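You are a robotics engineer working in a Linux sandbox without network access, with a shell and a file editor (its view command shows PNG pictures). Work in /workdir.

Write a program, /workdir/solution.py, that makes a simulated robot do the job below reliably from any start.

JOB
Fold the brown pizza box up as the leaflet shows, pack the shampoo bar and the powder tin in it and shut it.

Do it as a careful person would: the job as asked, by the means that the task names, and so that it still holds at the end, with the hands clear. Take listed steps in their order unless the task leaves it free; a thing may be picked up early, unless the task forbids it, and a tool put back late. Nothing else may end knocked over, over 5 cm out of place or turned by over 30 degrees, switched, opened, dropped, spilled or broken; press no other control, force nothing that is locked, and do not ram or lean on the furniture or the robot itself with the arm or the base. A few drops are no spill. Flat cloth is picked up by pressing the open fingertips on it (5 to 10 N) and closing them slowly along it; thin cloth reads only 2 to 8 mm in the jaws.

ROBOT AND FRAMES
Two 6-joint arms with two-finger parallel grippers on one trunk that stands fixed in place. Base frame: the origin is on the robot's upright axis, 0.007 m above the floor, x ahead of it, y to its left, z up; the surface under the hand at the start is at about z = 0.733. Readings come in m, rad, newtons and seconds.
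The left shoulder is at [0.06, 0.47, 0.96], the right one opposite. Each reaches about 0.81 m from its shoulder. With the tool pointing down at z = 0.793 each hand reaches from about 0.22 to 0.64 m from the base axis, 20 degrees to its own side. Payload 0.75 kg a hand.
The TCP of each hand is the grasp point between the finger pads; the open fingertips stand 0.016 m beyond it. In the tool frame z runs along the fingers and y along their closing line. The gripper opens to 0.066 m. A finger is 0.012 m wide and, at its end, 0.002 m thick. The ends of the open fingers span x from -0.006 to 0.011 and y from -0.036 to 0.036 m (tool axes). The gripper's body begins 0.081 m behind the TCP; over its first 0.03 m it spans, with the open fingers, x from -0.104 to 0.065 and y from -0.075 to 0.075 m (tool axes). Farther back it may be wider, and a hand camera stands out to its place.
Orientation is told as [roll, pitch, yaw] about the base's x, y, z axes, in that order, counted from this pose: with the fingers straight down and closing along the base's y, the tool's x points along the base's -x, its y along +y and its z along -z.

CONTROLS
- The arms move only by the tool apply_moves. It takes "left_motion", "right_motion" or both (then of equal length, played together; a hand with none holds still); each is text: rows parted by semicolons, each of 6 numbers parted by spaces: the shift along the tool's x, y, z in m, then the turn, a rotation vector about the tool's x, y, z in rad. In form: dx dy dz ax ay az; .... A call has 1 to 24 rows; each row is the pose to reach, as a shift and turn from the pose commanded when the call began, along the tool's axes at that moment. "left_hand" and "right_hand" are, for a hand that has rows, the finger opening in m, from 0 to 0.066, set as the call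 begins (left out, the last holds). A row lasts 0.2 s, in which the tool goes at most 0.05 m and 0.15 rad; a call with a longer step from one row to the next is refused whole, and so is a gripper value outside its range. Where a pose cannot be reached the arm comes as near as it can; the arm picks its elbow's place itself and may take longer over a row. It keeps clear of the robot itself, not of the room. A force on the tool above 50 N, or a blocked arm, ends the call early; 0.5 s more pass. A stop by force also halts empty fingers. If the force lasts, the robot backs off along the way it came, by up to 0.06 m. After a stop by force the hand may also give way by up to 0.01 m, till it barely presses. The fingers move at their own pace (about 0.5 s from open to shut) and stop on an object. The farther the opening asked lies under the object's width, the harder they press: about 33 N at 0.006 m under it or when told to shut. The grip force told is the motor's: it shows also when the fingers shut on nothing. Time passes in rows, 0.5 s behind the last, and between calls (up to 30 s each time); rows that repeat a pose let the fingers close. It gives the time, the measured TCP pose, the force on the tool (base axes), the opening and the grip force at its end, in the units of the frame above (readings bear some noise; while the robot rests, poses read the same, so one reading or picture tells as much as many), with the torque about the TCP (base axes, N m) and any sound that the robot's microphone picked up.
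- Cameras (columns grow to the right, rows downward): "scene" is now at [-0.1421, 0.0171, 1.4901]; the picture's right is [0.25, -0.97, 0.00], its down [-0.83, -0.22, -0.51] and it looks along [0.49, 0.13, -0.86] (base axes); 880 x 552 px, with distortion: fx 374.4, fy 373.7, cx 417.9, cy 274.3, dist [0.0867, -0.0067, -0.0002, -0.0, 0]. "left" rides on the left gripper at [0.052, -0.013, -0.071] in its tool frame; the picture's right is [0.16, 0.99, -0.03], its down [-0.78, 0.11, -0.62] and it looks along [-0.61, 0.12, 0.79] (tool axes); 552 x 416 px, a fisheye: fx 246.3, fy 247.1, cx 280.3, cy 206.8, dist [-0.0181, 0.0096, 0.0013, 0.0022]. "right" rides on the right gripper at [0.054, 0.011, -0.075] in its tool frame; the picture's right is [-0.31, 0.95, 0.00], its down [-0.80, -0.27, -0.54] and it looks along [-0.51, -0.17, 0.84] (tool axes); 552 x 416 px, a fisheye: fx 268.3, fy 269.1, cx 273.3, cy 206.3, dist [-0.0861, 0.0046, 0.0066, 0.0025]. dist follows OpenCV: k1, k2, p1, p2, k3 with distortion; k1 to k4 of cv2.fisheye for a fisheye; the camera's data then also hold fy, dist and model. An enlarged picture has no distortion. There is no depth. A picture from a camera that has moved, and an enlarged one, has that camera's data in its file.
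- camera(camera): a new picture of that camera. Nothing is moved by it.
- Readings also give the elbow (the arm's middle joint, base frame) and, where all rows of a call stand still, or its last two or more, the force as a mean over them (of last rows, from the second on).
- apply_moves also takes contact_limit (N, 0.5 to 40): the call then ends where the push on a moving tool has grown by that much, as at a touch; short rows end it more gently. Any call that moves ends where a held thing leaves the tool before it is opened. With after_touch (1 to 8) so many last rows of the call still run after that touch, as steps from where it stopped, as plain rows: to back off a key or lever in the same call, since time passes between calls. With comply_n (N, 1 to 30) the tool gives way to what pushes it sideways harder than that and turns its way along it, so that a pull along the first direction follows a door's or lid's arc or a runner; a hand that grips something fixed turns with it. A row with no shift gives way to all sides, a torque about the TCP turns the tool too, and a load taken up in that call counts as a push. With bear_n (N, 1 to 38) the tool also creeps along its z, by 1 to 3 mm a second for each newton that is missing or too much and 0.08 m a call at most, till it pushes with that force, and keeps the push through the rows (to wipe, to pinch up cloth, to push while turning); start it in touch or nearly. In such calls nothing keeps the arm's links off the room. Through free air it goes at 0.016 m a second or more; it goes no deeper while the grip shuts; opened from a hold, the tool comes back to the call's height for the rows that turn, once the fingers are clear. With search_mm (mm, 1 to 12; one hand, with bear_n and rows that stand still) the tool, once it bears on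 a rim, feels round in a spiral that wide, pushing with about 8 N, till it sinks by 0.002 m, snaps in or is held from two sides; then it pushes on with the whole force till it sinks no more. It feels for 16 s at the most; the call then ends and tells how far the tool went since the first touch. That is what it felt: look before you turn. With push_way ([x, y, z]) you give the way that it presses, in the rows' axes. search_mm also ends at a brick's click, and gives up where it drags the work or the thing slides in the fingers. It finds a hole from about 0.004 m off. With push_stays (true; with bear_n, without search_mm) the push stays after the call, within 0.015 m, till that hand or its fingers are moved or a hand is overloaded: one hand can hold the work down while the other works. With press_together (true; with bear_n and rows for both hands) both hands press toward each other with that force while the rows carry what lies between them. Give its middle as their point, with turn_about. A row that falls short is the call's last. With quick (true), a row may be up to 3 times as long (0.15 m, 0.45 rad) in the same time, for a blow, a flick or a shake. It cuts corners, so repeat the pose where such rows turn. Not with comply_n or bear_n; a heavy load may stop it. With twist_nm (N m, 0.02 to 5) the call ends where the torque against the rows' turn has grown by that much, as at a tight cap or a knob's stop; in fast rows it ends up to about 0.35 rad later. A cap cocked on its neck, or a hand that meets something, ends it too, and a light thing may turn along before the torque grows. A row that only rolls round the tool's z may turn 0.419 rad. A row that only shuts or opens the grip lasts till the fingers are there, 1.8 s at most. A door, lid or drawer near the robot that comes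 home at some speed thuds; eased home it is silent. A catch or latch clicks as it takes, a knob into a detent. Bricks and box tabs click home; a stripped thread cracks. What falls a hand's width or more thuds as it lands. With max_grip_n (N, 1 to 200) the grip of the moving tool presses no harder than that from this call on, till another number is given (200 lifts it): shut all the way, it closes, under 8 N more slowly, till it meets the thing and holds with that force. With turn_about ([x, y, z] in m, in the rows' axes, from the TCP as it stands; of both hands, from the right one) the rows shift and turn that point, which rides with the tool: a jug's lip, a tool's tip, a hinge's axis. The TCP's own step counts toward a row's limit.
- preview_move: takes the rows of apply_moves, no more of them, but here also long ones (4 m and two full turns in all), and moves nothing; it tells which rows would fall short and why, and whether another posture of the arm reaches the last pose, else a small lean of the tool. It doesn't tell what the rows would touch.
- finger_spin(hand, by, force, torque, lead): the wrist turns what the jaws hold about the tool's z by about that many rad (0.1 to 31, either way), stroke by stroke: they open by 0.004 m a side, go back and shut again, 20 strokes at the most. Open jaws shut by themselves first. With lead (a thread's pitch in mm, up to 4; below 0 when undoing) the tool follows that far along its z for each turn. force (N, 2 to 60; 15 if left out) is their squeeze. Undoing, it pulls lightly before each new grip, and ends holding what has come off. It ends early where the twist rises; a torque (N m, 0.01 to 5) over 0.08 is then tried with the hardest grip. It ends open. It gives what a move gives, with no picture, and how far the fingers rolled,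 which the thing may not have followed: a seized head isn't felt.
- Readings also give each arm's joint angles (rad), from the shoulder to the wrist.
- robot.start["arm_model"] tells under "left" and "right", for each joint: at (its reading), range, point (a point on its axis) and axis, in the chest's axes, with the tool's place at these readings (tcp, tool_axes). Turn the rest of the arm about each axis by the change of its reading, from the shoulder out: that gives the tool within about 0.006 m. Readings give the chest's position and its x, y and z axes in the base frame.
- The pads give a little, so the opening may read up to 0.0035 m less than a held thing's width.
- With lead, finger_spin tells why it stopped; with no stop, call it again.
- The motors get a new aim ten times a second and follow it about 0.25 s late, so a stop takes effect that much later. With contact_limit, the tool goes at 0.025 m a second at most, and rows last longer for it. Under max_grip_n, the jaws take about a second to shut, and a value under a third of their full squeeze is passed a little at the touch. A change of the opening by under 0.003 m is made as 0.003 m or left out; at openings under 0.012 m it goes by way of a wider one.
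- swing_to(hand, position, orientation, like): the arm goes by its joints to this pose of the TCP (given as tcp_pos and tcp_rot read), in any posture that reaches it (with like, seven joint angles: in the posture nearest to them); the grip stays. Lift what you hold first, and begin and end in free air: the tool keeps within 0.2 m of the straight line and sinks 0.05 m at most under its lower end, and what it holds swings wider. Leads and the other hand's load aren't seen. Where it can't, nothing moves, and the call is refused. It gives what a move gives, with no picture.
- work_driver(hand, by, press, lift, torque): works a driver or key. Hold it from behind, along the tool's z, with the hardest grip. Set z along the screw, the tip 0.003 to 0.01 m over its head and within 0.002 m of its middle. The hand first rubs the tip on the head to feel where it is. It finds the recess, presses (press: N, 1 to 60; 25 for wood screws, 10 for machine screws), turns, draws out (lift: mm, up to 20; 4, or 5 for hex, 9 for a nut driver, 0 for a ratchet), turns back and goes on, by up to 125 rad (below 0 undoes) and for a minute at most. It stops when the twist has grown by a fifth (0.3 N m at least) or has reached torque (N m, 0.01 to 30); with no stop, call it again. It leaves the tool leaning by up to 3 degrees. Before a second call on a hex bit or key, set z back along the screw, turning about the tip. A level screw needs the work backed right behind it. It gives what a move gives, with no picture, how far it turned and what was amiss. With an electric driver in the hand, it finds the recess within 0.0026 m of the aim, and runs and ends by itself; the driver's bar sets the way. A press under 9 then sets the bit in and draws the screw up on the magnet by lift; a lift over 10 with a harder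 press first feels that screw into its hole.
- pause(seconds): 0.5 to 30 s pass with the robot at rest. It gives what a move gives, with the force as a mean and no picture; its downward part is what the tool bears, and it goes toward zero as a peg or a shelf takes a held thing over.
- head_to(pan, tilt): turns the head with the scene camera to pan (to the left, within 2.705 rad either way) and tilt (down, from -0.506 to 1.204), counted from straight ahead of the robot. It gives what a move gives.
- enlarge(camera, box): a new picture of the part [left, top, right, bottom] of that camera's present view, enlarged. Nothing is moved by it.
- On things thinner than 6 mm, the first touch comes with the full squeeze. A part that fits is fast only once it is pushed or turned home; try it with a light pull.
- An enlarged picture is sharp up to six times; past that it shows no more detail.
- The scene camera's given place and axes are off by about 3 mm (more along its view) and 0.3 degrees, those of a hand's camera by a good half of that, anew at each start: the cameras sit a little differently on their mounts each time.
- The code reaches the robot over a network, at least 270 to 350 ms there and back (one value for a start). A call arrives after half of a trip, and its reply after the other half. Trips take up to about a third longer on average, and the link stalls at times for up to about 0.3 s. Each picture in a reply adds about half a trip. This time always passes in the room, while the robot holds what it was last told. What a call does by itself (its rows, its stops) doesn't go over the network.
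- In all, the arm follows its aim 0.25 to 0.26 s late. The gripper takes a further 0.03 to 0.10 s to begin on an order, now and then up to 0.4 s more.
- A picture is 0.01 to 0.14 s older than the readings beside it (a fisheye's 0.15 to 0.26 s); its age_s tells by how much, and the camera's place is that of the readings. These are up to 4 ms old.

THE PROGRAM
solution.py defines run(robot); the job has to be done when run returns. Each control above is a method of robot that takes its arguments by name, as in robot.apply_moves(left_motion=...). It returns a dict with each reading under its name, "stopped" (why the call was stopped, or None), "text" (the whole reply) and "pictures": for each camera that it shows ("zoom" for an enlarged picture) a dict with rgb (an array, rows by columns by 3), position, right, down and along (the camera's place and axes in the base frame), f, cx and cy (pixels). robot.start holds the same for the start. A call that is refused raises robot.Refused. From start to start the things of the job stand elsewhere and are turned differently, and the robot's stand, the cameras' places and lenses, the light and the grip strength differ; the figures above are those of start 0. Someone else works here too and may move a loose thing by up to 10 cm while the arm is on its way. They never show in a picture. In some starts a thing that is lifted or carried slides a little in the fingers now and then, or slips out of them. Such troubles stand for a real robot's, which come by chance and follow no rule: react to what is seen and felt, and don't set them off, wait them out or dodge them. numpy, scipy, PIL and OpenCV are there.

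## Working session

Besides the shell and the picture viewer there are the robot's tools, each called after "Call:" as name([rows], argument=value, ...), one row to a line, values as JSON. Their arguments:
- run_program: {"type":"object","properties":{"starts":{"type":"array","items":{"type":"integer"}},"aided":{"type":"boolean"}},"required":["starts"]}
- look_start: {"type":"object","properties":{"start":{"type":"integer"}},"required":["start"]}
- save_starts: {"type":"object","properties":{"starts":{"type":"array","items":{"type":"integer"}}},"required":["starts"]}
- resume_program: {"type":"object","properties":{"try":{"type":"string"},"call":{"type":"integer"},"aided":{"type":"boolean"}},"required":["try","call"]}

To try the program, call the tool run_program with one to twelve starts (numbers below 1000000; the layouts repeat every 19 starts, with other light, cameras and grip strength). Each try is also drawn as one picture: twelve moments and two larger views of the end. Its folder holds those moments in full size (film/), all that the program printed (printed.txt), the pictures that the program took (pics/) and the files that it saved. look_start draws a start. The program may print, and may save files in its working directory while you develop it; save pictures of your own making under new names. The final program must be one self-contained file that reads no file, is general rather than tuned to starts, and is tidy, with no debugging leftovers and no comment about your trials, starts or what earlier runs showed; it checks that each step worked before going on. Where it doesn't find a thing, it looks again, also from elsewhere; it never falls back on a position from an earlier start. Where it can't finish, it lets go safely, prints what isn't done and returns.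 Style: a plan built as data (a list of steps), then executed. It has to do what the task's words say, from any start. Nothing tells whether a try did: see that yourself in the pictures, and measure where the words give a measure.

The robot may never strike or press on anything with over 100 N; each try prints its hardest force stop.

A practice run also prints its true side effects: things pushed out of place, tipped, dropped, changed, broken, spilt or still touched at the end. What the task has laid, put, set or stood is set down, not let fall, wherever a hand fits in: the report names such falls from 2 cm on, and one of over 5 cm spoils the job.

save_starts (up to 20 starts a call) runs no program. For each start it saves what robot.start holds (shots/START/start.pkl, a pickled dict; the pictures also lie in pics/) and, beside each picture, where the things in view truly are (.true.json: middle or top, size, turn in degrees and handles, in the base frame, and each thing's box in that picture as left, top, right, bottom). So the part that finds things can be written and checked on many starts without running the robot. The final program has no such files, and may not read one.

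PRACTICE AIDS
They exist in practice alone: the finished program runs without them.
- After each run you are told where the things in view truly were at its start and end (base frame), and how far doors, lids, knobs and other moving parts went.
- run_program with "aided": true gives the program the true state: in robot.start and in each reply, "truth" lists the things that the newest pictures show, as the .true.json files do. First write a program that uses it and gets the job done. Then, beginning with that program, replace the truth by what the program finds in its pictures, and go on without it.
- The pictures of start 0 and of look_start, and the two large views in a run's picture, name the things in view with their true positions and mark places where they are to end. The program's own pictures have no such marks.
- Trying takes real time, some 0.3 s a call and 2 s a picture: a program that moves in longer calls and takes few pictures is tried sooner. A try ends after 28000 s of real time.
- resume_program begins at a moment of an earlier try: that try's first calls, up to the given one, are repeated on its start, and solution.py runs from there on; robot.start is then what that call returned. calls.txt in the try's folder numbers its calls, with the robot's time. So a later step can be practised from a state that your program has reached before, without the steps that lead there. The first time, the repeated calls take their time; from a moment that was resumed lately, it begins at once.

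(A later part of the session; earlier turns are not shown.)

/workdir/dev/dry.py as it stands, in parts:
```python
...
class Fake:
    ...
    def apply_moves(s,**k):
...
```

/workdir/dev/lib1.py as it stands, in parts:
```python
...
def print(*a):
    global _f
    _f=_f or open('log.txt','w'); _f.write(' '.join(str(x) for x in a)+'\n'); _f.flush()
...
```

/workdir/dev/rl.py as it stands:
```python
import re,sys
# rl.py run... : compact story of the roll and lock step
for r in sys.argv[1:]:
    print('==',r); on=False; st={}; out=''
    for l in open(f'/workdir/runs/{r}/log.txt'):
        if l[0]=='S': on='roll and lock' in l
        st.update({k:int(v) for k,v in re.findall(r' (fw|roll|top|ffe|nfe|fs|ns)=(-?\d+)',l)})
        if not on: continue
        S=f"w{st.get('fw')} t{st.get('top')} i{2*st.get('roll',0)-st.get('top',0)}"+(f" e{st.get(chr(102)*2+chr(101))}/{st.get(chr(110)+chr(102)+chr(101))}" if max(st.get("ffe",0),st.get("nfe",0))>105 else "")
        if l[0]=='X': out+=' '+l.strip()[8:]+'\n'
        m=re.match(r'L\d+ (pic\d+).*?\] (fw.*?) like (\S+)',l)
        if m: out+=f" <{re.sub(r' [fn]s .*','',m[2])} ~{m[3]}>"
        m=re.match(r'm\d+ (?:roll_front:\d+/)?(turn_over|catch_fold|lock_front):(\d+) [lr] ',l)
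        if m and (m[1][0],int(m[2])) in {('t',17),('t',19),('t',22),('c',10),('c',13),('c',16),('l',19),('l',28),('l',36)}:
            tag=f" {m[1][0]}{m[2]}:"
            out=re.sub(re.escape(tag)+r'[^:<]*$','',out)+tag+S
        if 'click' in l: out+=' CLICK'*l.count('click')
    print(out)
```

```bash
cd /workdir && for r in 101_start126 104_start133 104_start136; do echo $r; grep -B7 -A4 "STOP" runs/$r/log.txt | grep -v "left the tool" | grep -B7 -A4 "pry:33.*STOP" | cut -c1-220; done; echo; grep -h "pry:33" runs/104_*/log.txt | cut -c1-150 | head -50
```

```text
101_start126
m207 raise_side:6/pry:14 r [-100.9 -2 3.3] e[1.6 -2 0.3] r[0.1 0 0.6] w55.9 F[0 0 2]
m208 raise_side:6/pry:15 r [-100.5 -2.1 3.2] e[2.1 -2.1 0.2] r[0.1 -0.1 0.6] w55.5 F[0 0 15]
m209 raise_side:6/pry:18 r [-98.1 -2.1 3.1] e[1 -2.1 0.1] r[-0.3 0.2 0.7] w48.3 F[-5 -4 14]
m210 raise_side:6/pry:21 r [-98 -2.2 3.1] e[0.7 -0.1 0.1] r[-0.3 0.1 0.7] w48.3 F[2 2 11]
m211 raise_side:6/pry:22 r [-98 -2.2 3.1] e[0.7 -0.1 0.1] r[-0.2 0.1 0.7] w48.3 F[1 2 11]
m212 raise_side:6/pry:26 r [-90 -1.1 17.1] e[2.5 1 -2.1] r[0.4 -0.6 0.2] w39.1 F[-10 -8 21] ns=80
m213 raise_side:6/pry:29 r [-93.5 -1.4 17.2] e[-2.5 0.7 3.5] r[-0.1 0.1 0.8] w34.2 F[-5 -5 14] ns=73
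m214 raise_side:6/pry:33 r [-91.8 -1.1 16.3] e[-1.2 1 2.9] r[0 -0.5 0.9] w39.1 F[-2 -1 -1] ns=58 box[416 -196 738 -177] STOP stopped in row 2 (right hand): the force on the tool passed its limit at 50 N (the reading
m215 let_go:22/ease_off:2 r [-90.4 -0.2 27 ] e[1.4 0.9 0.5] r[0.1 -0.4 -0.3] w38.8 F[5 4 -5] ns=55 box[417 -196 743 -177]
m216 let_go:22/release:1 r [-90.7 -0.3 27.6] e[1.1 0.8 1 ] r[0.1 -0.3 -0.2] w65.7 F[7 5 -3] ns=39 box[417 -196 738 -177]
m217 let_go:22/draw_back:1 r [-64.3 -1.9 93.2] e[0.6 -1.1 -0.5] r[0 -0.2 -0.6] w65.7 F[-1 -1 -4]
m218 let_go:22/rise:1 r [-64.4 -2 198.9] e[0.5 -1.2 -1.1] r[0.2 -0.3 -0.6] w65.7 F[-2 -1 -3]
104_start133
m191 raise_side:6/pry:14 r [-106 -0.9 3.7] e[-1.4 -0.9 0.7] r[-0.2 -0.2 -0 ] w58.5 F[-3 -2 2]
m192 raise_side:6/pry:15 r [-107.5 -1.2 3.2] e[-2.9 -1.2 0.2] r[-0.4 0.1 0 ] w61.2 F[-2 -2 15]
m193 raise_side:6/pry:18 r [-103 -1.1 2.8] e[-1.9 -1.1 -0.2] r[-0.6 0.2 0.1] w49.0 F[-6 -5 14]
m194 raise_side:6/pry:21 r [-103 -1.1 2.8] e[-1.1 0 -0.2] r[-0.6 0.2 0.1] w49.0 F[1 3 10]
m195 raise_side:6/pry:22 r [-103 -1.1 2.8] e[-1.1 0 -0.2] r[-0.6 0.2 0.1] w49.0 F[1 4 9]
m196 raise_side:6/pry:26 r [-95.1 -1.1 18.7] e[0.5 0 -0.7] r[-0.2 -0.5 0.2] w45.4 F[-12 -10 21] ns=62
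m197 raise_side:6/pry:29 r [-96.6 1.6 15.8] e[-0.2 2.6 0.4] r[-0 -0.5 0.3] w42.2 F[2 2 5] ns=50 box[407 -186 735 172]
m198 raise_side:6/pry:33 r [-95.3 2.8 16.8] e[1.4 3.8 1.3] r[0.3 -0.9 0.1] w49.0 F[1 0 0] ns=29 box[409 -186 735 172] STOP stopped in row 1 (right hand): the force on the tool passed its limit at 50 N (the reading
m199 let_go:22/ease_off:2 r [-93.2 4.3 25.5] e[2.1 1.6 1.1] r[0.5 -0.7 -0 ] w49.0 F[7 3 -5]
m200 let_go:22/release:1 r [-93.4 4.1 26.2] e[1.9 1.3 1.8] r[0.4 -0.5 0 ] w65.9 F[4 2 -5]
m201 let_go:22/draw_back:1 r [-69.2 0.8 90.9] e[-0.4 -1.8 -0.8] r[-0.2 -0 -0.4] w65.9 F[0 0 -4]
m202 let_go:22/rise:1 r [-68.1 1.9 200.4] e[0.7 -0.7 0.4] r[0.1 -0 -0.3] w65.9 F[-1 0 -4]
104_start136
m180 raise_side:6/pry:14 r [-107.9 1.2 3.9] e[-3.2 1.2 0.9] r[-0.2 0.4 -0.3] w59.2 F[-4 -2 10]
m181 raise_side:6/pry:15 r [-107.7 1.3 3.7] e[-3 1.3 0.7] r[-0.2 0.2 -0.4] w59.2 F[-2 -2 16]
m182 raise_side:6/pry:18 r [-104.2 1.2 3 ] e[-3 1.2 -0 ] r[-0.2 0.7 -0 ] w48.4 F[-10 -4 19]
m183 raise_side:6/pry:21 r [-104.1 1.4 3 ] e[-1.4 0.2 0 ] r[-0.4 0.4 0.1] w48.4 F[-2 -3 17]
m184 raise_side:6/pry:22 r [-104 1.4 3 ] e[-1.3 0.2 0 ] r[-0.4 0.4 0.1] w48.4 F[-3 -3 16]
m185 raise_side:6/pry:26 r [-96.1 0.8 18.3] e[0.5 -0.4 -0.9] r[-0.1 -0.6 -0.2] w45.2 F[-10 -8 27] ns=61
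m186 raise_side:6/pry:29 r [-95.4 3.6 15.8] e[2.1 2.4 0.5] r[0.1 -0.6 0.1] w42.0 F[1 1 8] ns=49 box[383 -250 735 -174]
m187 raise_side:6/pry:33 r [-95.7 3.9 17.1] e[2.2 2.7 1.6] r[-0.1 -0.6 0.3] w46.1 F[-3 -2 2] ns=28 box[385 -250 735 -174] STOP stopped in row 1 (right hand): the force on the tool passed its limit at 50 N (the reading
m188 let_go:22/ease_off:2 r [-91 6.1 26.7] e[4.7 2.2 1.2] r[0.4 -1.3 -0.4] w49.0 F[5 3 -4]
m189 let_go:22/release:1 r [-91.2 6.1 26.7] e[4.5 2.2 1.2] r[0.4 -1.1 -0.4] w66.1 F[5 2 -4]
m190 let_go:22/draw_back:1 r [-70 3.6 90.5] e[-1.1 -0.5 -2.2] r[-0.1 -0.5 -0.5] w66.1 F[-1 0 -4]
m191 let_go:22/rise:1 r [-70.9 1.3 197.9] e[-2.1 -2.8 -2.1] r[0.3 -0.5 -0.7] w66.1 F[-1 -1 -4]

m80 raise_side:6/pry:33 r [99.8 -89.2 16.6] e[-0.2 2.2 3.3] r[0.6 -0 0.3] w38.1 F[-1 2 -3]
m93 raise_side:6/pry:33 r [101.9 -88.9 18.2] e[-0 2.2 2.8] r[0.8 0.3 0.1] w45.6 F[-2 1 -3] fs=20 bw=-2 box[329 -303 750 152]
m106 raise_side:6/pry:33 r [95.8 3.3 18.9] e[1.8 2.9 4.3] r[0.4 -0.3 0.9] w42.1 F[-1 0 -3] fs=49 box[318 -301 748 155]
m119 raise_side:6/pry:33 r [94.2 3.3 17.9] e[2.7 2.7 5 ] r[0.5 -0.3 0.8] w37.5 F[0 1 -3] fs=60 box[316 -296 748 154]
m187 raise_side:6/pry:33 r [-98.3 -88.2 13.7] e[1.3 3.9 0.4] r[0.6 -0.8 -0.2] w37.5 F[4 0 -4]
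m200 raise_side:6/pry:33 r [-105.2 -85.8 15.4] e[-0.5 4.1 0.1] r[0.4 -0.4 0.2] w45.6 F[2 0 -2] ns=21 nbe=4 box[419 -290 748 162]
m213 raise_side:6/pry:33 r [-94.8 4.3 17.3] e[0.9 4.8 1.8] r[0.9 -0.9 0.2] w45.9 F[6 1 -2] ns=30
m226 raise_side:6/pry:33 r [-92.5 4.4 16.5] e[-0.3 4.6 2.9] r[0.6 -0.8 0.2] w39.2 F[-1 0 0] ns=62 box[438 -290 748 160]
m81 raise_side:6/pry:33 r [103.5 -90.8 19 ] e[1.1 1 3.4] r[0.2 0.2 0.1] w45.6 F[0 0 -5] fs=18 fbe=1 box[333 -118 740 -166]
m94 raise_side:6/pry:33 r [96.1 2.1 19.8] e[2.4 0.8 4.9] r[-0 -0.1 -0 ] w43.7 F[-1 -3 -2] fs=27
m107 raise_side:6/pry:33 r [93.6 2.7 18.9] e[3.9 2 6.1] r[0.1 -0.4 0.2] w36.3 F[-1 -1 -2] fs=61
m180 raise_side:6/pry:33 r [-101.3 -88.5 17.4] e[0.7 4.9 1.9] r[0.3 -0.3 -0.1] w45.6 F[5 2 -5] ns=21
m193 raise_side:6/pry:33 r [-95.2 1.3 16.9] e[0.4 2 1.2] r[-0.2 -0.1 0.1] w46.4 F[-2 -1 -4] ns=30
m206 raise_side:6/pry:33 r [-90.2 2.7 18.2] e[-0 4.1 5.1] r[0.1 -0.5 0.1] w37.2 F[-3 -2 0] ns=62 box[431 -168 738 161]
m78 raise_side:6/pry:33 r [103.4 -84.2 17.6] e[0.6 4 1.7] r[0.4 0 0.3] w45.6 F[-1 1 -4] fs=23 fbe=0 box[345 -200 752 -171]
m91 raise_side:6/pry:33 r [99.9 5.1 20.5] e[4.8 1.6 5.6] r[0.1 -0.5 -0 ] w43.8 F[-2 -1 -2] fs=27
m104 raise_side:6/pry:33 r [97.8 3.6 20 ] e[4.9 3.4 7.1] r[-0 -0.6 0.1] w37.1 F[-1 -1 -1] fs=59 box[337 -204 752 -170]
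m177 raise_side:6/pry:33 r [-99.7 -90.5 17.7] e[4.7 3.4 2.3] r[0.3 -0.7 -0.2] w45.4 F[5 3 -4] ns=21 bw=-2 box[387 -190 753 -175]
m190 raise_side:6/pry:33 r [-91.6 3.3 17.6] e[4.5 3.2 2.1] r[0.2 -0.6 -0.4] w46.1 F[4 3 -3] ns=27 box[402 -187 750 -178]
m203 raise_side:6/pry:33 r [-87.9 4 16 ] e[3.4 4.5 2 ] r[0.3 -0.5 -0 ] w40.6 F[2 2 -2] ns=56
m96 raise_side:6/pry:33 r [103.3 -88.3 18.1] e[0.4 2.8 2.7] r[0.6 0.2 0.2] w45.5 F[-1 -1 -3] fs=20 bw=-2 box[342 -108 737 -175]
m109 raise_side:6/pry:33 r [96.1 0.9 18.9] e[1.2 1.3 3.6] r[0.1 -0.1 0.6] w44.8 F[-2 0 -3] fs=28
m122 raise_side:6/pry:33 r [94 2.4 18.6] e[2.3 2.7 5.7] r[0.4 -0.3 0.5] w36.6 F[-2 -2 -1] fs=60 box[322 -116 735 -172]
m190 raise_side:6/pry:33 r [-99.1 -90.3 14.5] e[1.7 2.8 1.1] r[0.3 -0.8 -0.1] w38.1 F[6 3 -6] nbe=1
m203 raise_side:6/pry:33 r [-104.3 -90.2 16.9] e[2.1 2 1.6] r[0.2 -0.9 0.1] w45.5 F[5 2 -4] ns=21 box[392 -185 736 -177]
m216 raise_side:6/pry:33 r [-97.2 1 18 ] e[0.1 1.6 2.2] r[0.2 -0.5 0.2] w47.0 F[3 2 -3] ns=26 box[403 -182 734 -178]
m229 raise_side:6/pry:33 r [-94.8 1.8 16 ] e[1 2.3 1.2] r[0.3 -0.7 -0 ] w43.3 F[6 4 -3] ns=49 box[409 -180 734 -178]
m240 raise_side:6/pry:33 r [-79.5 3.9 16.6] e[3.9 3.9 8.5] r[0.8 -1.3 -0.1] w19.2 F[-6 -5 2] ns=91 box[417 -175 736 -178]
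m80 raise_side:6/pry:33 r [105.6 -90.3 16.3] e[4.5 0.9 0.9] r[0.3 -0.1 -0.6] w45.4 F[-1 -1 -5] fs=22 bw=-2
m93 raise_side:6/pry:33 r [100.5 2.9 17.7] e[5 2.6 2 ] r[0.2 -0.3 -0.2] w46.7 F[0 0 -2] fs=29
m106 raise_side:6/pry:33 r [96.8 2.9 16.2] e[3.7 1.4 1.9] r[0.1 0 -0.3] w42.0 F[-2 -3 -2] fs=55 box[425 -105 735 140]
m117 raise_side:6/pry:33 r [90.2 5.4 19.4] e[2.7 5.4 8.6] r[0.8 -0.2 -0.2] w28.9 F[-4 -4 1] fs=74 box[423 -99 735 140]
m185 raise_side:6/pry:33 r [-102.8 -89.7 17.5] e[1.1 4 2.1] r[0.2 -0.5 -0.2] w45.6 F[5 3 -5] ns=19 nbe=-1 box[399 -185 737 173]
m198 raise_side:6/pry:33 r [-95.3 2.8 16.8] e[1.4 3.8 1.3] r[0.3 -0.9 0.1] w49.0 F[1 0 0] ns=29 box[409 -186 735 172] STOP stopped in row 1 (right han
m222 raise_side:6/pry:33 r [-92 3.9 16.8] e[0.4 3.3 2.8] r[0.3 -0.3 0.2] w40.7 F[-3 -2 -2] ns=58
m94 raise_side:6/pry:33 r [104.5 -91.8 16.8] e[3.7 -1.5 1.4] r[0.4 0 -0.2] w45.6 F[-1 0 -4] fs=22 bw=-2 box[362 -76 743 161]
m107 raise_side:6/pry:33 r [99.7 -2 17.9] e[5 -1.1 2.2] r[0.2 -0.4 -0.3] w46.2 F[-1 -1 -2] fs=28
m120 raise_side:6/pry:33 r [95.8 2.9 17.1] e[3.5 0.9 3.4] r[0.4 0 -0.2] w39.8 F[-3 -4 -1] fs=59
m186 raise_side:6/pry:33 r [-102.2 -89.8 15.2] e[-1.3 2.9 -0.2] r[0.3 -0.3 -0.1] w45.6 F[1 1 -2] ns=19 nbe=-0 box[398 -183 741 -179]
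m199 raise_side:6/pry:33 r [-97.1 1.6 17 ] e[-2.9 1.9 1.3] r[-0.1 -0.1 0.4] w46.2 F[-2 -1 0] ns=30
m212 raise_side:6/pry:33 r [-90 4.6 17.5] e[-0.1 4.4 4.3] r[0.4 -0.8 0.5] w38.4 F[-4 -3 0] ns=63 box[416 -180 742 -180]
m80 raise_side:6/pry:33 r [99.4 -89 18.5] e[0.1 2.4 3.1] r[0.4 0.4 0.4] w45.5 F[0 -1 -3] fs=20 fbe=-1 bw=-2 box[331 -250 737 169]
m93 raise_side:6/pry:33 r [93.4 1.3 20.7] e[2.4 1.6 6.1] r[0.4 0 0.3] w42.6 F[-3 -1 -1] fs=29
m106 raise_side:6/pry:33 r [91.9 0.9 20.7] e[2.8 1.1 7.9] r[0.4 -0.1 0 ] w36.5 F[-2 0 0] fs=54
m174 raise_side:6/pry:33 r [-101.6 -84.9 15.7] e[1.8 4.5 0.3] r[0.3 -0.4 -0.3] w45.5 F[3 0 -5] ns=22 box[373 -253 736 -173]
m187 raise_side:6/pry:33 r [-95.7 3.9 17.1] e[2.2 2.7 1.6] r[-0.1 -0.6 0.3] w46.1 F[-3 -2 2] ns=28 box[385 -250 735 -174] STOP stopped in row 1 (right
m211 raise_side:6/pry:33 r [-91.4 1.7 15.9] e[1.4 1.8 2.1] r[0.1 -0.5 0.1] w40.0 F[4 1 -4] ns=59
```

```bash
cd /workdir && grep "^S" runs/104_start115/log.txt | cut -c1-170; cat runs/104_start115/printed.txt; ls runs/104_start115; python dev/rl.py 104_start115
```

```text
S0 t0 find the flat box | [ 339. -315.  747.] 152.0 top=-0 
S8 t9 calibrate on it | [ 339. -315.  747.] 152.0 top=-0 
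S64 t142 raise the far side | [ 339. -315.  747.] 152.0 top=-0 
S137 t282 crease the far side | [ 315. -299.  747.] 155.0 top=0 fs=71
S172 t336 raise the near side | [ 411. -293.  747.] 160.0 top=0 fs=80 ffe=-29 fbe=-29
S244 t467 crease the near side | [ 439. -287.  747.] 160.0 top=-0 fs=79 ns=69 ffe=-24 fbe=-26 nbe=1
S280 t520 fold the far front ear in | [ 426. -296.  747.] 160.0 top=-0 fs=79 ns=78 ffe=-24 fbe=-26
S314 t593 fold the far back ear in | [ 351. -302.  747.] 175.0 top=-0 fs=80 ns=78 ffe=80 fbe=-26
S336 t640 fold the near front ear in | [ 352. -300.  747.] 176.0 top=-0 fs=81 ns=78 ffe=80 fbe=81
S357 t682 fold the near back ear in | [ 348. -299.  748.] 174.0 top=0 fs=81 ns=76 ffe=80 nfe=79 fbe=81 fw=-1
S371 t713 raise the front wall | [ 349. -299.  748.] 175.0 top=0 fs=81 ns=78 ffe=80 nfe=79 fbe=81 nbe=80
S393 t757 roll and lock the front wall | [ 371. -225.  747.] 169.0 top=1 fs=78 ns=78 ffe=80 nfe=79 fbe=81 nbe=80 fw=40 roll=1
S584 t1109 end | [ 384. -253.  747.] -174.0 top=19 fs=81 ns=78 ffe=80 nfe=78 fbe=80 nbe=79 fw=40 roll=36 cpu 65
Trying to roll and lock the front wall: X.
Trying to roll and lock the front wall: X.
Trying to roll and lock the front wall: the wall has slipped from the left hand.
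Trying to roll and lock the front wall: the wall has slipped from the left hand.
Not done: roll and lock the front wall; raise the back wall; see that the front wall holds; fold the near wing; fold the far wing; crease the far wing; crease the near wing; raise the back wall anew; see that the front wall holds; fold the flap; see that the front wall holds; pack the bar; pack the tin; crease the lid; shut the lid.
calls.txt
film
film.png
log.txt
pics
printed.txt
solution.py
state.pkl
views.pkl
== 104_start115
 <fw 36/39 roll 3/1 ~0.94> t17:w90 t7 i5 t19:w85 t77 i13 t22:w87 t94 i8 <fw 88/87 ~0.96> l19:w87 t95 i17 ('lock_front', 5)
 <fw 51/50 roll 34/31 ~0.92> <fw 50/49 roll 34/31 ~0.90> t17:w81 t66 i6 t19:w79 t93 i11 t22:w80 t90 i18 <fw 82/81 ~0.97> l19:w82 t83 i37 ('lock_front', 5)
 <fw 52/51 roll 38/37 ~0.95> <fw 50/50 roll 40/37 ~0.93> t17:w81 t65 i17 t19:w79 t84 i30 t22:w52 t88 i28 <fw 52/53 ~0.94> <fw 52/51 roll 38/37 ~0.94> <fw 50/50 roll 40/37 ~0.95> c10:w72 t52 i16 c13:w48 t61 i35 c16:w31 t22 i94 <fw 29/28 ~0.70>
```

```bash
cd /workdir; sed -n 195,200p runs/104_start133/calls.txt | cut -c1-400; cat runs/104_start133/printed.txt | cut -c1-600; cat runs/104_start136/printed.txt | cut -c1-600; grep -l "passed its limit" runs/09*/printed.txt runs/10*/printed.txt runs/08[5-9]*/printed.txt; ls runs | grep -c "^\(08[5-9]\|09\|10\)"
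```

```text
195 384.9 s apply_moves
196 391.0 s apply_moves
197 393.0 s apply_moves
198 394.0 s apply_moves
199 395.4 s apply_moves
200 397.0 s apply_moves
Trying to raise the near side: stopped in row 1 (right hand): the force on the tool passed its limit at 50 N (the readings are from after the stop); the commanded pose is now the measured one.
Trying to roll and lock the front wall: X.
Trying to roll and lock the front wall: X.
The box is folded, packed and shut.
Trying to raise the near side: stopped in row 1 (right hand): the force on the tool passed its limit at 50 N (the readings are from after the stop); the commanded pose is now the measured one.
Trying to roll and lock the front wall: X.
Trying to roll and lock the front wall: X.
The box is folded, packed and shut.
runs/101_start126/printed.txt
runs/101_start127/printed.txt
runs/101_start136/printed.txt
runs/104_start133/printed.txt
runs/104_start136/printed.txt
91
```

```bash
cd /workdir && grep -h "STOP" runs/101_start127/log.txt runs/101_start136/log.txt | grep "passed its" | cut -c1-200; cat > dev/t_rel.py <<'EOF'
import numpy as np
from scipy.spatial.transform import Rotation
def run(robot):
    s=robot.start
    R=Rotation.from_euler('xyz',s['right_tcp_rot']).as_matrix()@np.diag([-1.,1,-1])
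    w=s['right_gripper_width']; y=R[:,1]*np.sign(R[2,1])
    def go(d,n,**k):
        d=R.T@d; r=robot.apply_moves(right_motion='; '.join('%f %f %f 0 0 0'%tuple(d*(i+1)/n) for i in range(n)),**k)
        print(r['stopped'],r['right_gripper_width'],r['right_contact_force'],np.round((np.array(r['right_tcp_pos'])-s['right_tcp_pos'])*1000,1),r['time_s'])
    up=np.array([0,0,1.])
    if V==0: go(0.005*up+0.002*y,2,right_hand=w+0.004,max_grip_n=200)
    if V==1: go(0.005*up+0.002*y,2,right_hand=w+0.004,max_grip_n=10)
    if V==2: go(0.005*up+0.002*y,3,right_hand=w+0.004,max_grip_n=6)
EOF
(cat dev/t_rel.py; echo V=0) > solution.py
```

```text
m585 crease_wing:15/bend_over:26 r [-50.8 -206.2 11 ] e[0.5 0.3 0.3] r[0.3 0.3 0.3] w23.7 F[-1 -1 1] nwi=138 STOP stopped in row 2 (right hand): the force on the tool passed its limit at 58 N (the rea
m227 <lambda>:0/slide_box:9 r [90.1 -31.6 27.2] e[8.6 3.4 14.2] r[0.2 -0.8 0.2] w36.0 F[0 -1 -1] box[413 -245 735 -178] STOP stopped in row 2 (right hand): the force on the tool passed its limit at 50
```

Call:
resume_program(try="104_start133", call=197)

```text
start 133: the program ran to its end; ended at 394 s after 1 calls; force stops 1, the hardest at 50 N; side effects: trial box is still touched; picture: runs/105_start133/film.png
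truly, at the start (base frame, m): brown pizza box middle [0.433, -0.114, 0.735], turned 138.0 degrees; shampoo bar middle [0.553, 0.135, 0.748], turned -179.0 degrees; brown pizza box inside top [0.432, -0.115, 0.736], turned 138.0 degrees; powder tin middle [0.465, 0.15, 0.747], turned 108.0 degrees; brown pizza box back wall middle [0.366, -0.189, 0.735], turned to -0.0 degrees (shut 90.0, open 0.0); brown pizza box lid middle [0.303, -0.261, 0.735], turned to 0.0 degrees (shut 90.0, open 0.0); brown pizza box left back ear middle [0.445, -0.258, 0.735], turned to 0.0 degrees (shut 90.0, open 0.0); brown pizza box right back ear middle [0.287, -0.119, 0.735], turned to 0.0 degrees (shut 90.0, open 0.0); brown pizza box left lid wing middle [0.372, -0.326, 0.735], turned to 0.0 degrees (shut 90.0, open 0.0); brown pizza box right lid wing middle [0.229, -0.2, 0.735], turned to 0.0 degrees (shut 90.0, open 0.0); brown pizza box left side middle [0.512, -0.184, 0.735], turned to -0.0 degrees (shut 90.0, open 0.0); brown pizza box right side middle [0.354, -0.043, 0.735], turned to -0.0 degrees (shut 90.0, open 0.0); brown pizza box lid flap middle [0.242, -0.329, 0.735], turned to 0.0 degrees (shut 90.0, open 0.0); brown pizza box front wall middle [0.5, -0.038, 0.735], turned to -0.0 degrees (shut 90.0, open 0.0); brown pizza box left front ear middle [0.58, -0.107, 0.735], turned to -0.0 degrees (shut 90.0, open 0.0); brown pizza box wall top middle [0.518, -0.018, 0.735], turned to -0.0 degrees (shut 90.0, open 0.0)
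truly, at the end (base frame, m): brown pizza box middle [0.409, -0.186, 0.735], turned 172.0 degrees; shampoo bar middle [0.553, 0.135, 0.748], turned -179.0 degrees; brown pizza box inside top [0.409, -0.188, 0.736], turned 172.0 degrees; powder tin middle [0.465, 0.15, 0.747], turned 108.0 degrees; brown pizza box right side middle [0.307, -0.171, 0.746], turned to 29.4 degrees (shut 90.0, open 0.0); brown pizza box right front ear middle [0.322, -0.07, 0.746], turned to 0.2 degrees (shut 90.0, open 0.0); brown pizza box right back ear middle [0.293, -0.271, 0.746], turned to -0.2 degrees (shut 90.0, open 0.0); brown pizza box front wall middle [0.423, -0.086, 0.735], turned to 0.1 degrees (shut 90.0, open 0.0); brown pizza box back wall middle [0.394, -0.286, 0.735], turned to 0.1 degrees (shut 90.0, open 0.0); brown pizza box wall top middle [0.427, -0.059, 0.735], turned to -0.0 degrees (shut 90.0, open 0.0); brown pizza box left side middle [0.494, -0.198, 0.758], turned to 79.6 degrees (shut 90.0, open 0.0); brown pizza box inner wall middle [0.431, -0.032, 0.735], turned to -0.0 degrees (shut 90.0, open 0.0); brown pizza box right lid wing middle [0.286, -0.37, 0.735], turned to 0.1 degrees (shut 90.0, open 0.0); brown pizza box left front ear middle [0.51, -0.097, 0.758], turned to -2.8 degrees (shut 90.0, open 0.0); brown pizza box left back ear middle [0.481, -0.298, 0.758], turned to -2.8 degrees (shut 90.0, open 0.0); brown pizza box lid middle [0.381, -0.38, 0.735], turned to -0.1 degrees (shut 90.0, open 0.0)
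truly, parts that move: brown pizza box back wall turns from 90 (shut) to 0 (open) degrees: -0 at the start, -2.5 to 0.3 on the way, 0.1 at the end; brown pizza box lid turns from 90 (shut) to 0 (open) degrees: 0 at the start, -0.1 to 1.3 on the way, -0.1 at the end; brown pizza box left back ear turns from 90 (shut) to 0 (open) degrees: 0 at the start, -15.7 to 0.1 on the way, -2.8 at the end; brown pizza box right back ear turns from 90 (shut) to 0 (open) degrees: 0 at the start, -2.8 to 0.8 on the way, -0.2 at the end; brown pizza box left lid wing turns from 90 (shut) to 0 (open) degrees: 0 at the start, 0 to 0.1 on the way, 0.1 at the end; brown pizza box right lid wing turns from 90 (shut) to 0 (open) degrees: 0 at the start, 0 to 0.2 on the way, 0.1 at the end; brown pizza box left side turns from 90 (shut) to 0 (open) degrees: -0 at the start, -0 to 141.9 on the way, 79.6 at the end; brown pizza box right side turns from 90 (shut) to 0 (open) degrees: -0 at the start, -0 to 61.7 on the way, 29.4 at the end
stopped in row 1 (right hand): the force on the tool passed its limit at 50 N (the readings are from after the stop); the commanded pose is now the measured one 0.049 [1.7, 1.5, 0.5] [1.  1.1 1.2] 394.0
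```

```bash
cd /workdir && (cat dev/t_rel.py; echo V=1) > solution.py
```

```text
(no output)
```

Call:
resume_program(try="104_start133", call=197)

```text
start 133: the program ran to its end; ended at 394 s after 1 calls; force stops 1, the hardest at 50 N; side effects: trial box is still touched; picture: runs/106_start133/film.png
truly, at the start (base frame, m): brown pizza box middle [0.433, -0.114, 0.735], turned 138.0 degrees; shampoo bar middle [0.553, 0.135, 0.748], turned -179.0 degrees; brown pizza box inside top [0.432, -0.115, 0.736], turned 138.0 degrees; powder tin middle [0.465, 0.15, 0.747], turned 108.0 degrees; brown pizza box back wall middle [0.366, -0.189, 0.735], turned to -0.0 degrees (shut 90.0, open 0.0); brown pizza box lid middle [0.303, -0.261, 0.735], turned to 0.0 degrees (shut 90.0, open 0.0); brown pizza box left back ear middle [0.445, -0.258, 0.735], turned to 0.0 degrees (shut 90.0, open 0.0); brown pizza box right back ear middle [0.287, -0.119, 0.735], turned to 0.0 degrees (shut 90.0, open 0.0); brown pizza box left lid wing middle [0.372, -0.326, 0.735], turned to 0.0 degrees (shut 90.0, open 0.0); brown pizza box right lid wing middle [0.229, -0.2, 0.735], turned to 0.0 degrees (shut 90.0, open 0.0); brown pizza box left side middle [0.512, -0.184, 0.735], turned to -0.0 degrees (shut 90.0, open 0.0); brown pizza box right side middle [0.354, -0.043, 0.735], turned to -0.0 degrees (shut 90.0, open 0.0); brown pizza box lid flap middle [0.242, -0.329, 0.735], turned to 0.0 degrees (shut 90.0, open 0.0); brown pizza box front wall middle [0.5, -0.038, 0.735], turned to -0.0 degrees (shut 90.0, open 0.0); brown pizza box left front ear middle [0.58, -0.107, 0.735], turned to -0.0 degrees (shut 90.0, open 0.0); brown pizza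 box wall top middle [0.518, -0.018, 0.735], turned to -0.0 degrees (shut 90.0, open 0.0)
truly, at the end (base frame, m): brown pizza box middle [0.409, -0.186, 0.735], turned 172.0 degrees; shampoo bar middle [0.553, 0.135, 0.748], turned -179.0 degrees; brown pizza box inside top [0.409, -0.188, 0.736], turned 172.0 degrees; powder tin middle [0.465, 0.15, 0.747], turned 108.0 degrees; brown pizza box right side middle [0.307, -0.171, 0.746], turned to 29.4 degrees (shut 90.0, open 0.0); brown pizza box right front ear middle [0.322, -0.07, 0.746], turned to 0.2 degrees (shut 90.0, open 0.0); brown pizza box right back ear middle [0.293, -0.271, 0.746], turned to -0.2 degrees (shut 90.0, open 0.0); brown pizza box front wall middle [0.423, -0.086, 0.735], turned to 0.1 degrees (shut 90.0, open 0.0); brown pizza box back wall middle [0.395, -0.286, 0.735], turned to 0.1 degrees (shut 90.0, open 0.0); brown pizza box wall top middle [0.427, -0.059, 0.735], turned to -0.0 degrees (shut 90.0, open 0.0); brown pizza box left side middle [0.494, -0.198, 0.758], turned to 79.6 degrees (shut 90.0, open 0.0); brown pizza box inner wall middle [0.431, -0.032, 0.735], turned to -0.0 degrees (shut 90.0, open 0.0); brown pizza box right lid wing middle [0.286, -0.37, 0.735], turned to 0.1 degrees (shut 90.0, open 0.0); brown pizza box left front ear middle [0.51, -0.097, 0.758], turned to -2.8 degrees (shut 90.0, open 0.0); brown pizza box left back ear middle [0.481, -0.298, 0.758], turned to -2.8 degrees (shut 90.0, open 0.0); brown pizza box lid middle [0.381, -0.38, 0.735], turned to -0.1 degrees (shut 90.0, open 0.0)
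truly, parts that move: brown pizza box back wall turns from 90 (shut) to 0 (open) degrees: -0 at the start, -0 to 0.1 on the way, 0.1 at the end; brown pizza box lid turns from 90 (shut) to 0 (open) degrees: 0 at the start, -0.1 to 0 on the way, -0.1 at the end; brown pizza box left back ear turns from 90 (shut) to 0 (open) degrees: 0 at the start, -2.8 to 0 on the way, -2.8 at the end; brown pizza box right back ear turns from 90 (shut) to 0 (open) degrees: 0 at the start, -0.2 to 0 on the way, -0.2 at the end; brown pizza box left lid wing turns from 90 (shut) to 0 (open) degrees: 0 at the start, 0 to 0 on the way, 0 at the end; brown pizza box right lid wing turns from 90 (shut) to 0 (open) degrees: 0 at the start, 0 to 0.1 on the way, 0.1 at the end; brown pizza box left side turns from 90 (shut) to 0 (open) degrees: -0 at the start, -0 to 79.6 on the way, 79.6 at the end; brown pizza box right side turns from 90 (shut) to 0 (open) degrees: -0 at the start, -0 to 49.6 on the way, 29.4 at the end
stopped in row 2 (right hand): the force on the tool passed its limit at 50 N (the readings are from after the stop); the commanded pose is now the measured one 0.049 [1.8, 1.5, 0.5] [1.1 1.  1.2] 394.0
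```

```bash
cd /workdir && (cat dev/t_rel.py; echo "    if V==3: go(0.005*up+0.002*y,2,right_hand=w,max_grip_n=10); go(0.008*up,2,right_hand=w+0.004,max_grip_n=200)"; echo V=3) > solution.py
```

```text
(no output)
```

Call:
resume_program(try="104_start133", call=197)

```text
start 133: the program ran to its end; ended at 395 s after 2 calls; force stops 1, the hardest at 50 N; side effects: none; picture: runs/107_start133/film.png
truly, at the start (base frame, m): brown pizza box middle [0.433, -0.114, 0.735], turned 138.0 degrees; shampoo bar middle [0.553, 0.135, 0.748], turned -179.0 degrees; brown pizza box inside top [0.432, -0.115, 0.736], turned 138.0 degrees; powder tin middle [0.465, 0.15, 0.747], turned 108.0 degrees; brown pizza box back wall middle [0.366, -0.189, 0.735], turned to -0.0 degrees (shut 90.0, open 0.0); brown pizza box lid middle [0.303, -0.261, 0.735], turned to 0.0 degrees (shut 90.0, open 0.0); brown pizza box left back ear middle [0.445, -0.258, 0.735], turned to 0.0 degrees (shut 90.0, open 0.0); brown pizza box right back ear middle [0.287, -0.119, 0.735], turned to 0.0 degrees (shut 90.0, open 0.0); brown pizza box left lid wing middle [0.372, -0.326, 0.735], turned to 0.0 degrees (shut 90.0, open 0.0); brown pizza box right lid wing middle [0.229, -0.2, 0.735], turned to 0.0 degrees (shut 90.0, open 0.0); brown pizza box left side middle [0.512, -0.184, 0.735], turned to -0.0 degrees (shut 90.0, open 0.0); brown pizza box right side middle [0.354, -0.043, 0.735], turned to -0.0 degrees (shut 90.0, open 0.0); brown pizza box lid flap middle [0.242, -0.329, 0.735], turned to 0.0 degrees (shut 90.0, open 0.0); brown pizza box front wall middle [0.5, -0.038, 0.735], turned to -0.0 degrees (shut 90.0, open 0.0); brown pizza box left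 front ear middle [0.58, -0.107, 0.735], turned to -0.0 degrees (shut 90.0, open 0.0); brown pizza box wall top middle [0.518, -0.018, 0.735], turned to -0.0 degrees (shut 90.0, open 0.0)
truly, at the end (base frame, m): brown pizza box middle [0.409, -0.186, 0.735], turned 172.0 degrees; shampoo bar middle [0.553, 0.135, 0.748], turned -179.0 degrees; brown pizza box inside top [0.409, -0.188, 0.736], turned 172.0 degrees; powder tin middle [0.465, 0.15, 0.747], turned 108.0 degrees; brown pizza box right side middle [0.307, -0.171, 0.746], turned to 29.4 degrees (shut 90.0, open 0.0); brown pizza box right back ear middle [0.293, -0.27, 0.746], turned to -0.2 degrees (shut 90.0, open 0.0); brown pizza box right front ear middle [0.322, -0.07, 0.746], turned to 0.2 degrees (shut 90.0, open 0.0); brown pizza box front wall middle [0.423, -0.086, 0.735], turned to 0.1 degrees (shut 90.0, open 0.0); brown pizza box back wall middle [0.394, -0.286, 0.735], turned to 0.1 degrees (shut 90.0, open 0.0); brown pizza box wall top middle [0.427, -0.059, 0.735], turned to -0.0 degrees (shut 90.0, open 0.0); brown pizza box left side middle [0.494, -0.198, 0.758], turned to 79.6 degrees (shut 90.0, open 0.0); brown pizza box inner wall middle [0.431, -0.032, 0.735], turned to -0.0 degrees (shut 90.0, open 0.0); brown pizza box right lid wing middle [0.286, -0.37, 0.735], turned to 0.1 degrees (shut 90.0, open 0.0); brown pizza box left back ear middle [0.481, -0.297, 0.758], turned to -2.8 degrees (shut 90.0, open 0.0); brown pizza box left front ear middle [0.51, -0.097, 0.758], turned to -2.8 degrees (shut 90.0, open 0.0); brown pizza box lid middle [0.381, -0.38, 0.735], turned to -0.1 degrees (shut 90.0, open 0.0)
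truly, parts that move: brown pizza box back wall turns from 90 (shut) to 0 (open) degrees: -0 at the start, -0 to 0.1 on the way, 0.1 at the end; brown pizza box lid turns from 90 (shut) to 0 (open) degrees: 0 at the start, -0.1 to 0 on the way, -0.1 at the end; brown pizza box left back ear turns from 90 (shut) to 0 (open) degrees: 0 at the start, -2.8 to 0 on the way, -2.8 at the end; brown pizza box right back ear turns from 90 (shut) to 0 (open) degrees: 0 at the start, -0.2 to 0 on the way, -0.2 at the end; brown pizza box left lid wing turns from 90 (shut) to 0 (open) degrees: 0 at the start, 0 to 0 on the way, 0 at the end; brown pizza box right lid wing turns from 90 (shut) to 0 (open) degrees: 0 at the start, 0 to 0.1 on the way, 0.1 at the end; brown pizza box left side turns from 90 (shut) to 0 (open) degrees: -0 at the start, -0 to 79.6 on the way, 79.6 at the end; brown pizza box right side turns from 90 (shut) to 0 (open) degrees: -0 at the start, -0 to 49.6 on the way, 29.4 at the end
stopped in row 2 (right hand): the force on the tool passed its limit at 50 N (the readings are from after the stop); the commanded pose is now the measured one 0.0486 [1.4, 1.5, -1.2] [0.3 0.8 1.6] 394.0
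None 0.0454 [1.1, 0.8, -3.6] [-2.  -1.1  2.9] 395.2
```

Call:
resume_program(try="104_start136", call=186)

```text
start 136: the program ran to its end; ended at 377 s after 2 calls; force stops 1, the hardest at 50 N; side effects: none; picture: runs/108_start136/film.png
truly, at the start (base frame, m): brown pizza box middle [0.338, -0.251, 0.735], turned 169.0 degrees; shampoo bar middle [0.469, 0.029, 0.747], turned -21.0 degrees; brown pizza box inside top [0.338, -0.253, 0.736], turned 169.0 degrees; powder tin middle [0.381, -0.008, 0.746], turned -105.0 degrees; goods tray middle [0.431, 0.026, 0.739], turned 106.0 degrees; brown pizza box inner wall middle [0.368, -0.099, 0.735], turned to 0.0 degrees (shut 90.0, open 0.0); leaflet middle [0.622, -0.367, 0.866], turned -82.0 degrees; brown pizza box left lid wing middle [0.394, -0.465, 0.735], turned to 0.0 degrees (shut 90.0, open 0.0); brown pizza box left back ear middle [0.423, -0.37, 0.735], turned to 0.0 degrees (shut 90.0, open 0.0); brown pizza box wall top middle [0.363, -0.126, 0.735], turned to -0.0 degrees (shut 90.0, open 0.0); brown pizza box lid middle [0.301, -0.444, 0.735], turned to 0.0 degrees (shut 90.0, open 0.0); brown pizza box back wall middle [0.319, -0.35, 0.735], turned to -0.0 degrees (shut 90.0, open 0.0); brown pizza box front wall middle [0.358, -0.152, 0.735], turned to -0.0 degrees (shut 90.0, open 0.0); brown pizza box right front ear middle [0.255, -0.131, 0.735], turned to -0.0 degrees (shut 90.0, open 0.0); brown pizza box left side middle [0.442, -0.272, 0.735], turned to -0.0 degrees (shut 90.0, open 0.0); brown pizza box lid flap middle [0.283, -0.533, 0.735], turned to 0.0 degrees (shut 90.0, open 0.0)
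truly, at the end (base frame, m): brown pizza box middle [0.385, -0.25, 0.735], turned -174.0 degrees; shampoo bar middle [0.469, 0.029, 0.747], turned -21.0 degrees; brown pizza box inside top [0.385, -0.252, 0.736], turned -174.0 degrees; powder tin middle [0.381, -0.008, 0.746], turned -105.0 degrees; brown pizza box right side middle [0.282, -0.261, 0.746], turned to 28.1 degrees (shut 90.0, open 0.0); brown pizza box right front ear middle [0.272, -0.159, 0.746], turned to 0.4 degrees (shut 90.0, open 0.0); brown pizza box right back ear middle [0.293, -0.361, 0.746], turned to -0.6 degrees (shut 90.0, open 0.0); brown pizza box front wall middle [0.374, -0.15, 0.735], turned to 0.1 degrees (shut 90.0, open 0.0); brown pizza box back wall middle [0.396, -0.35, 0.735], turned to 0.0 degrees (shut 90.0, open 0.0); brown pizza box wall top middle [0.371, -0.123, 0.735], turned to -0.0 degrees (shut 90.0, open 0.0); brown pizza box inner wall middle [0.368, -0.096, 0.735], turned to -0.0 degrees (shut 90.0, open 0.0); brown pizza box left side middle [0.47, -0.241, 0.758], turned to 79.0 degrees (shut 90.0, open 0.0); brown pizza box right lid wing middle [0.311, -0.458, 0.735], turned to 0.2 degrees (shut 90.0, open 0.0); brown pizza box left front ear middle [0.464, -0.139, 0.757], turned to -10.4 degrees (shut 90.0, open 0.0); brown pizza box left back ear middle [0.486, -0.339, 0.757], turned to -10.4 degrees (shut 90.0, open 0.0); brown pizza box lid middle [0.406, -0.445, 0.735], turned to -0.1 degrees (shut 90.0, open 0.0)
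truly, parts that move: brown pizza box inner wall turns from 90 (shut) to 0 (open) degrees: 0 at the start, 0 to 0 on the way, -0 at the end; brown pizza box left lid wing turns from 90 (shut) to 0 (open) degrees: 0 at the start, 0 to 0.3 on the way, 0.3 at the end; brown pizza box left back ear turns from 90 (shut) to 0 (open) degrees: 0 at the start, -16.9 to 0.7 on the way, -10.4 at the end; brown pizza box wall top turns from 90 (shut) to 0 (open) degrees: -0 at the start, -0 to -0 on the way, -0 at the end; brown pizza box lid turns from 90 (shut) to 0 (open) degrees: 0 at the start, -0.1 to 0.8 on the way, -0.1 at the end; brown pizza box back wall turns from 90 (shut) to 0 (open) degrees: -0 at the start, -2.5 to 0.8 on the way, 0 at the end; brown pizza box front wall turns from 90 (shut) to 0 (open) degrees: -0 at the start, -0 to 0.8 on the way, 0.1 at the end; brown pizza box right front ear turns from 90 (shut) to 0 (open) degrees: -0 at the start, -0 to 0.9 on the way, 0.4 at the end
stopped in row 1 (right hand): the force on the tool passed its limit at 50 N (the readings are from after the stop); the commanded pose is now the measured one 0.049 [-2.6, -0.7, -0.5] [-0.6  0.1  1.6] 375.6
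None 0.0458 [2.0, 1.3, -4.4] [-2.1 -0.4  4.2] 376.9
```

```bash
cd /workdir && (cat dev/t_rel.py; echo "    if V==4: go(0.005*up+0.002*y,2); go(0.008*up+0.003*y,2,right_hand=w+0.01,max_grip_n=200); go(0.02*up,2,right_hand=0.058)"; echo V=4) > solution.py
```

```text
(no output)
```

Call:
resume_program(try="104_start133", call=197)

```text
start 133: the program ran to its end; ended at 397 s after 3 calls; force stops 0; side effects: none; picture: runs/109_start133/film.png
truly, at the start (base frame, m): brown pizza box middle [0.433, -0.114, 0.735], turned 138.0 degrees; shampoo bar middle [0.553, 0.135, 0.748], turned -179.0 degrees; brown pizza box inside top [0.432, -0.115, 0.736], turned 138.0 degrees; powder tin middle [0.465, 0.15, 0.747], turned 108.0 degrees; brown pizza box back wall middle [0.366, -0.189, 0.735], turned to -0.0 degrees (shut 90.0, open 0.0); brown pizza box lid middle [0.303, -0.261, 0.735], turned to 0.0 degrees (shut 90.0, open 0.0); brown pizza box left back ear middle [0.445, -0.258, 0.735], turned to 0.0 degrees (shut 90.0, open 0.0); brown pizza box right back ear middle [0.287, -0.119, 0.735], turned to 0.0 degrees (shut 90.0, open 0.0); brown pizza box left lid wing middle [0.372, -0.326, 0.735], turned to 0.0 degrees (shut 90.0, open 0.0); brown pizza box right lid wing middle [0.229, -0.2, 0.735], turned to 0.0 degrees (shut 90.0, open 0.0); brown pizza box left side middle [0.512, -0.184, 0.735], turned to -0.0 degrees (shut 90.0, open 0.0); brown pizza box right side middle [0.354, -0.043, 0.735], turned to -0.0 degrees (shut 90.0, open 0.0); brown pizza box lid flap middle [0.242, -0.329, 0.735], turned to 0.0 degrees (shut 90.0, open 0.0); brown pizza box front wall middle [0.5, -0.038, 0.735], turned to -0.0 degrees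 (shut 90.0, open 0.0); brown pizza box left front ear middle [0.58, -0.107, 0.735], turned to -0.0 degrees (shut 90.0, open 0.0); brown pizza box wall top middle [0.518, -0.018, 0.735], turned to -0.0 degrees (shut 90.0, open 0.0)
truly, at the end (base frame, m): brown pizza box middle [0.407, -0.187, 0.735], turned 172.0 degrees; shampoo bar middle [0.553, 0.135, 0.748], turned -179.0 degrees; brown pizza box inside top [0.407, -0.188, 0.736], turned 172.0 degrees; powder tin middle [0.465, 0.15, 0.747], turned 108.0 degrees; brown pizza box right side middle [0.305, -0.173, 0.746], turned to 29.4 degrees (shut 90.0, open 0.0); brown pizza box right front ear middle [0.319, -0.071, 0.746], turned to 0.2 degrees (shut 90.0, open 0.0); brown pizza box right back ear middle [0.292, -0.272, 0.746], turned to -0.2 degrees (shut 90.0, open 0.0); brown pizza box front wall middle [0.42, -0.087, 0.735], turned to 0.0 degrees (shut 90.0, open 0.0); brown pizza box back wall middle [0.393, -0.286, 0.735], turned to -0.0 degrees (shut 90.0, open 0.0); brown pizza box wall top middle [0.424, -0.06, 0.735], turned to -0.0 degrees (shut 90.0, open 0.0); brown pizza box left side middle [0.492, -0.198, 0.758], turned to 79.6 degrees (shut 90.0, open 0.0); brown pizza box inner wall middle [0.428, -0.033, 0.735], turned to 0.0 degrees (shut 90.0, open 0.0); brown pizza box left front ear middle [0.507, -0.097, 0.758], turned to -2.8 degrees (shut 90.0, open 0.0); brown pizza box right lid wing middle [0.286, -0.371, 0.735], turned to 0.1 degrees (shut 90.0, open 0.0); brown pizza box left back ear middle [0.48, -0.297, 0.758], turned to -2.8 degrees (shut 90.0, open 0.0); brown pizza box lid middle [0.381, -0.381, 0.735], turned to 0.0 degrees (shut 90.0, open 0.0)
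truly, parts that move: brown pizza box back wall turns from 90 (shut) to 0 (open) degrees: -0 at the start, -0 to -0 on the way, -0 at the end; brown pizza box lid turns from 90 (shut) to 0 (open) degrees: 0 at the start, 0 to 0 on the way, 0 at the end; brown pizza box left back ear turns from 90 (shut) to 0 (open) degrees: 0 at the start, -2.8 to 0 on the way, -2.8 at the end; brown pizza box right back ear turns from 90 (shut) to 0 (open) degrees: 0 at the start, -0.2 to 0 on the way, -0.2 at the end; brown pizza box left lid wing turns from 90 (shut) to 0 (open) degrees: 0 at the start, 0 to 0 on the way, 0 at the end; brown pizza box right lid wing turns from 90 (shut) to 0 (open) degrees: 0 at the start, 0 to 0.1 on the way, 0.1 at the end; brown pizza box left side turns from 90 (shut) to 0 (open) degrees: -0 at the start, -0 to 79.6 on the way, 79.6 at the end; brown pizza box right side turns from 90 (shut) to 0 (open) degrees: -0 at the start, -0 to 50.7 on the way, 29.4 at the end
None 0.039 [0.8, 0.9, 0.0] [-1.  -0.7  1.6] 394.8
None 0.0526 [7.2, 3.9, -4.7] [-2.1 -1.3  7.6] 396.0
None 0.0576 [5.2, 3.9, -4.5] [-2.2 -1.  27.6] 397.2
```

Call:
resume_program(try="104_start136", call=186)

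```text
start 136: the program ran to its end; ended at 379 s after 3 calls; force stops 0; side effects: none; picture: runs/110_start136/film.png
truly, at the start (base frame, m): brown pizza box middle [0.338, -0.251, 0.735], turned 169.0 degrees; shampoo bar middle [0.469, 0.029, 0.747], turned -21.0 degrees; brown pizza box inside top [0.338, -0.253, 0.736], turned 169.0 degrees; powder tin middle [0.381, -0.008, 0.746], turned -105.0 degrees; goods tray middle [0.431, 0.026, 0.739], turned 106.0 degrees; brown pizza box inner wall middle [0.368, -0.099, 0.735], turned to 0.0 degrees (shut 90.0, open 0.0); leaflet middle [0.622, -0.367, 0.866], turned -82.0 degrees; brown pizza box left lid wing middle [0.394, -0.465, 0.735], turned to 0.0 degrees (shut 90.0, open 0.0); brown pizza box left back ear middle [0.423, -0.37, 0.735], turned to 0.0 degrees (shut 90.0, open 0.0); brown pizza box wall top middle [0.363, -0.126, 0.735], turned to -0.0 degrees (shut 90.0, open 0.0); brown pizza box lid middle [0.301, -0.444, 0.735], turned to 0.0 degrees (shut 90.0, open 0.0); brown pizza box back wall middle [0.319, -0.35, 0.735], turned to -0.0 degrees (shut 90.0, open 0.0); brown pizza box front wall middle [0.358, -0.152, 0.735], turned to -0.0 degrees (shut 90.0, open 0.0); brown pizza box right front ear middle [0.255, -0.131, 0.735], turned to -0.0 degrees (shut 90.0, open 0.0); brown pizza box left side middle [0.442, -0.272, 0.735], turned to -0.0 degrees (shut 90.0, open 0.0); brown pizza box lid flap middle [0.283, -0.533, 0.735], turned to 0.0 degrees (shut 90.0, open 0.0)
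truly, at the end (base frame, m): brown pizza box middle [0.384, -0.25, 0.735], turned -174.0 degrees; shampoo bar middle [0.469, 0.029, 0.747], turned -21.0 degrees; brown pizza box inside top [0.385, -0.251, 0.736], turned -174.0 degrees; powder tin middle [0.381, -0.008, 0.746], turned -105.0 degrees; brown pizza box right side middle [0.282, -0.261, 0.746], turned to 28.1 degrees (shut 90.0, open 0.0); brown pizza box right front ear middle [0.271, -0.159, 0.746], turned to 0.4 degrees (shut 90.0, open 0.0); brown pizza box right back ear middle [0.293, -0.36, 0.746], turned to -0.6 degrees (shut 90.0, open 0.0); brown pizza box front wall middle [0.373, -0.149, 0.735], turned to 0.1 degrees (shut 90.0, open 0.0); brown pizza box back wall middle [0.395, -0.35, 0.735], turned to 0.0 degrees (shut 90.0, open 0.0); brown pizza box wall top middle [0.37, -0.122, 0.735], turned to -0.0 degrees (shut 90.0, open 0.0); brown pizza box left side middle [0.47, -0.24, 0.758], turned to 79.0 degrees (shut 90.0, open 0.0); brown pizza box inner wall middle [0.367, -0.095, 0.735], turned to 0.0 degrees (shut 90.0, open 0.0); brown pizza box right lid wing middle [0.312, -0.458, 0.735], turned to 0.2 degrees (shut 90.0, open 0.0); brown pizza box left front ear middle [0.464, -0.138, 0.757], turned to -10.4 degrees (shut 90.0, open 0.0); brown pizza box left back ear middle [0.486, -0.339, 0.757], turned to -10.4 degrees (shut 90.0, open 0.0); brown pizza box lid middle [0.406, -0.445, 0.735], turned to -0.0 degrees (shut 90.0, open 0.0)
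truly, parts that move: brown pizza box inner wall turns from 90 (shut) to 0 (open) degrees: 0 at the start, 0 to 0 on the way, 0 at the end; brown pizza box left lid wing turns from 90 (shut) to 0 (open) degrees: 0 at the start, 0 to 0 on the way, 0 at the end; brown pizza box left back ear turns from 90 (shut) to 0 (open) degrees: 0 at the start, -10.4 to 0 on the way, -10.4 at the end; brown pizza box wall top turns from 90 (shut) to 0 (open) degrees: -0 at the start, -0 to -0 on the way, -0 at the end; brown pizza box lid turns from 90 (shut) to 0 (open) degrees: 0 at the start, 0 to 0 on the way, -0 at the end; brown pizza box back wall turns from 90 (shut) to 0 (open) degrees: -0 at the start, -0 to -0 on the way, 0 at the end; brown pizza box front wall turns from 90 (shut) to 0 (open) degrees: -0 at the start, -0 to 0.1 on the way, 0.1 at the end; brown pizza box right front ear turns from 90 (shut) to 0 (open) degrees: -0 at the start, -0 to 0.4 on the way, 0.4 at the end
None 0.0368 [0.4, 0.8, 0.8] [-0.2  0.   2.6] 376.3
None 0.0516 [5.1, 3.1, -3.8] [-1.7  0.5  8.6] 377.6
None 0.0574 [4.9, 4.1, -3.9] [-3.1  0.3 29.5] 378.8
```

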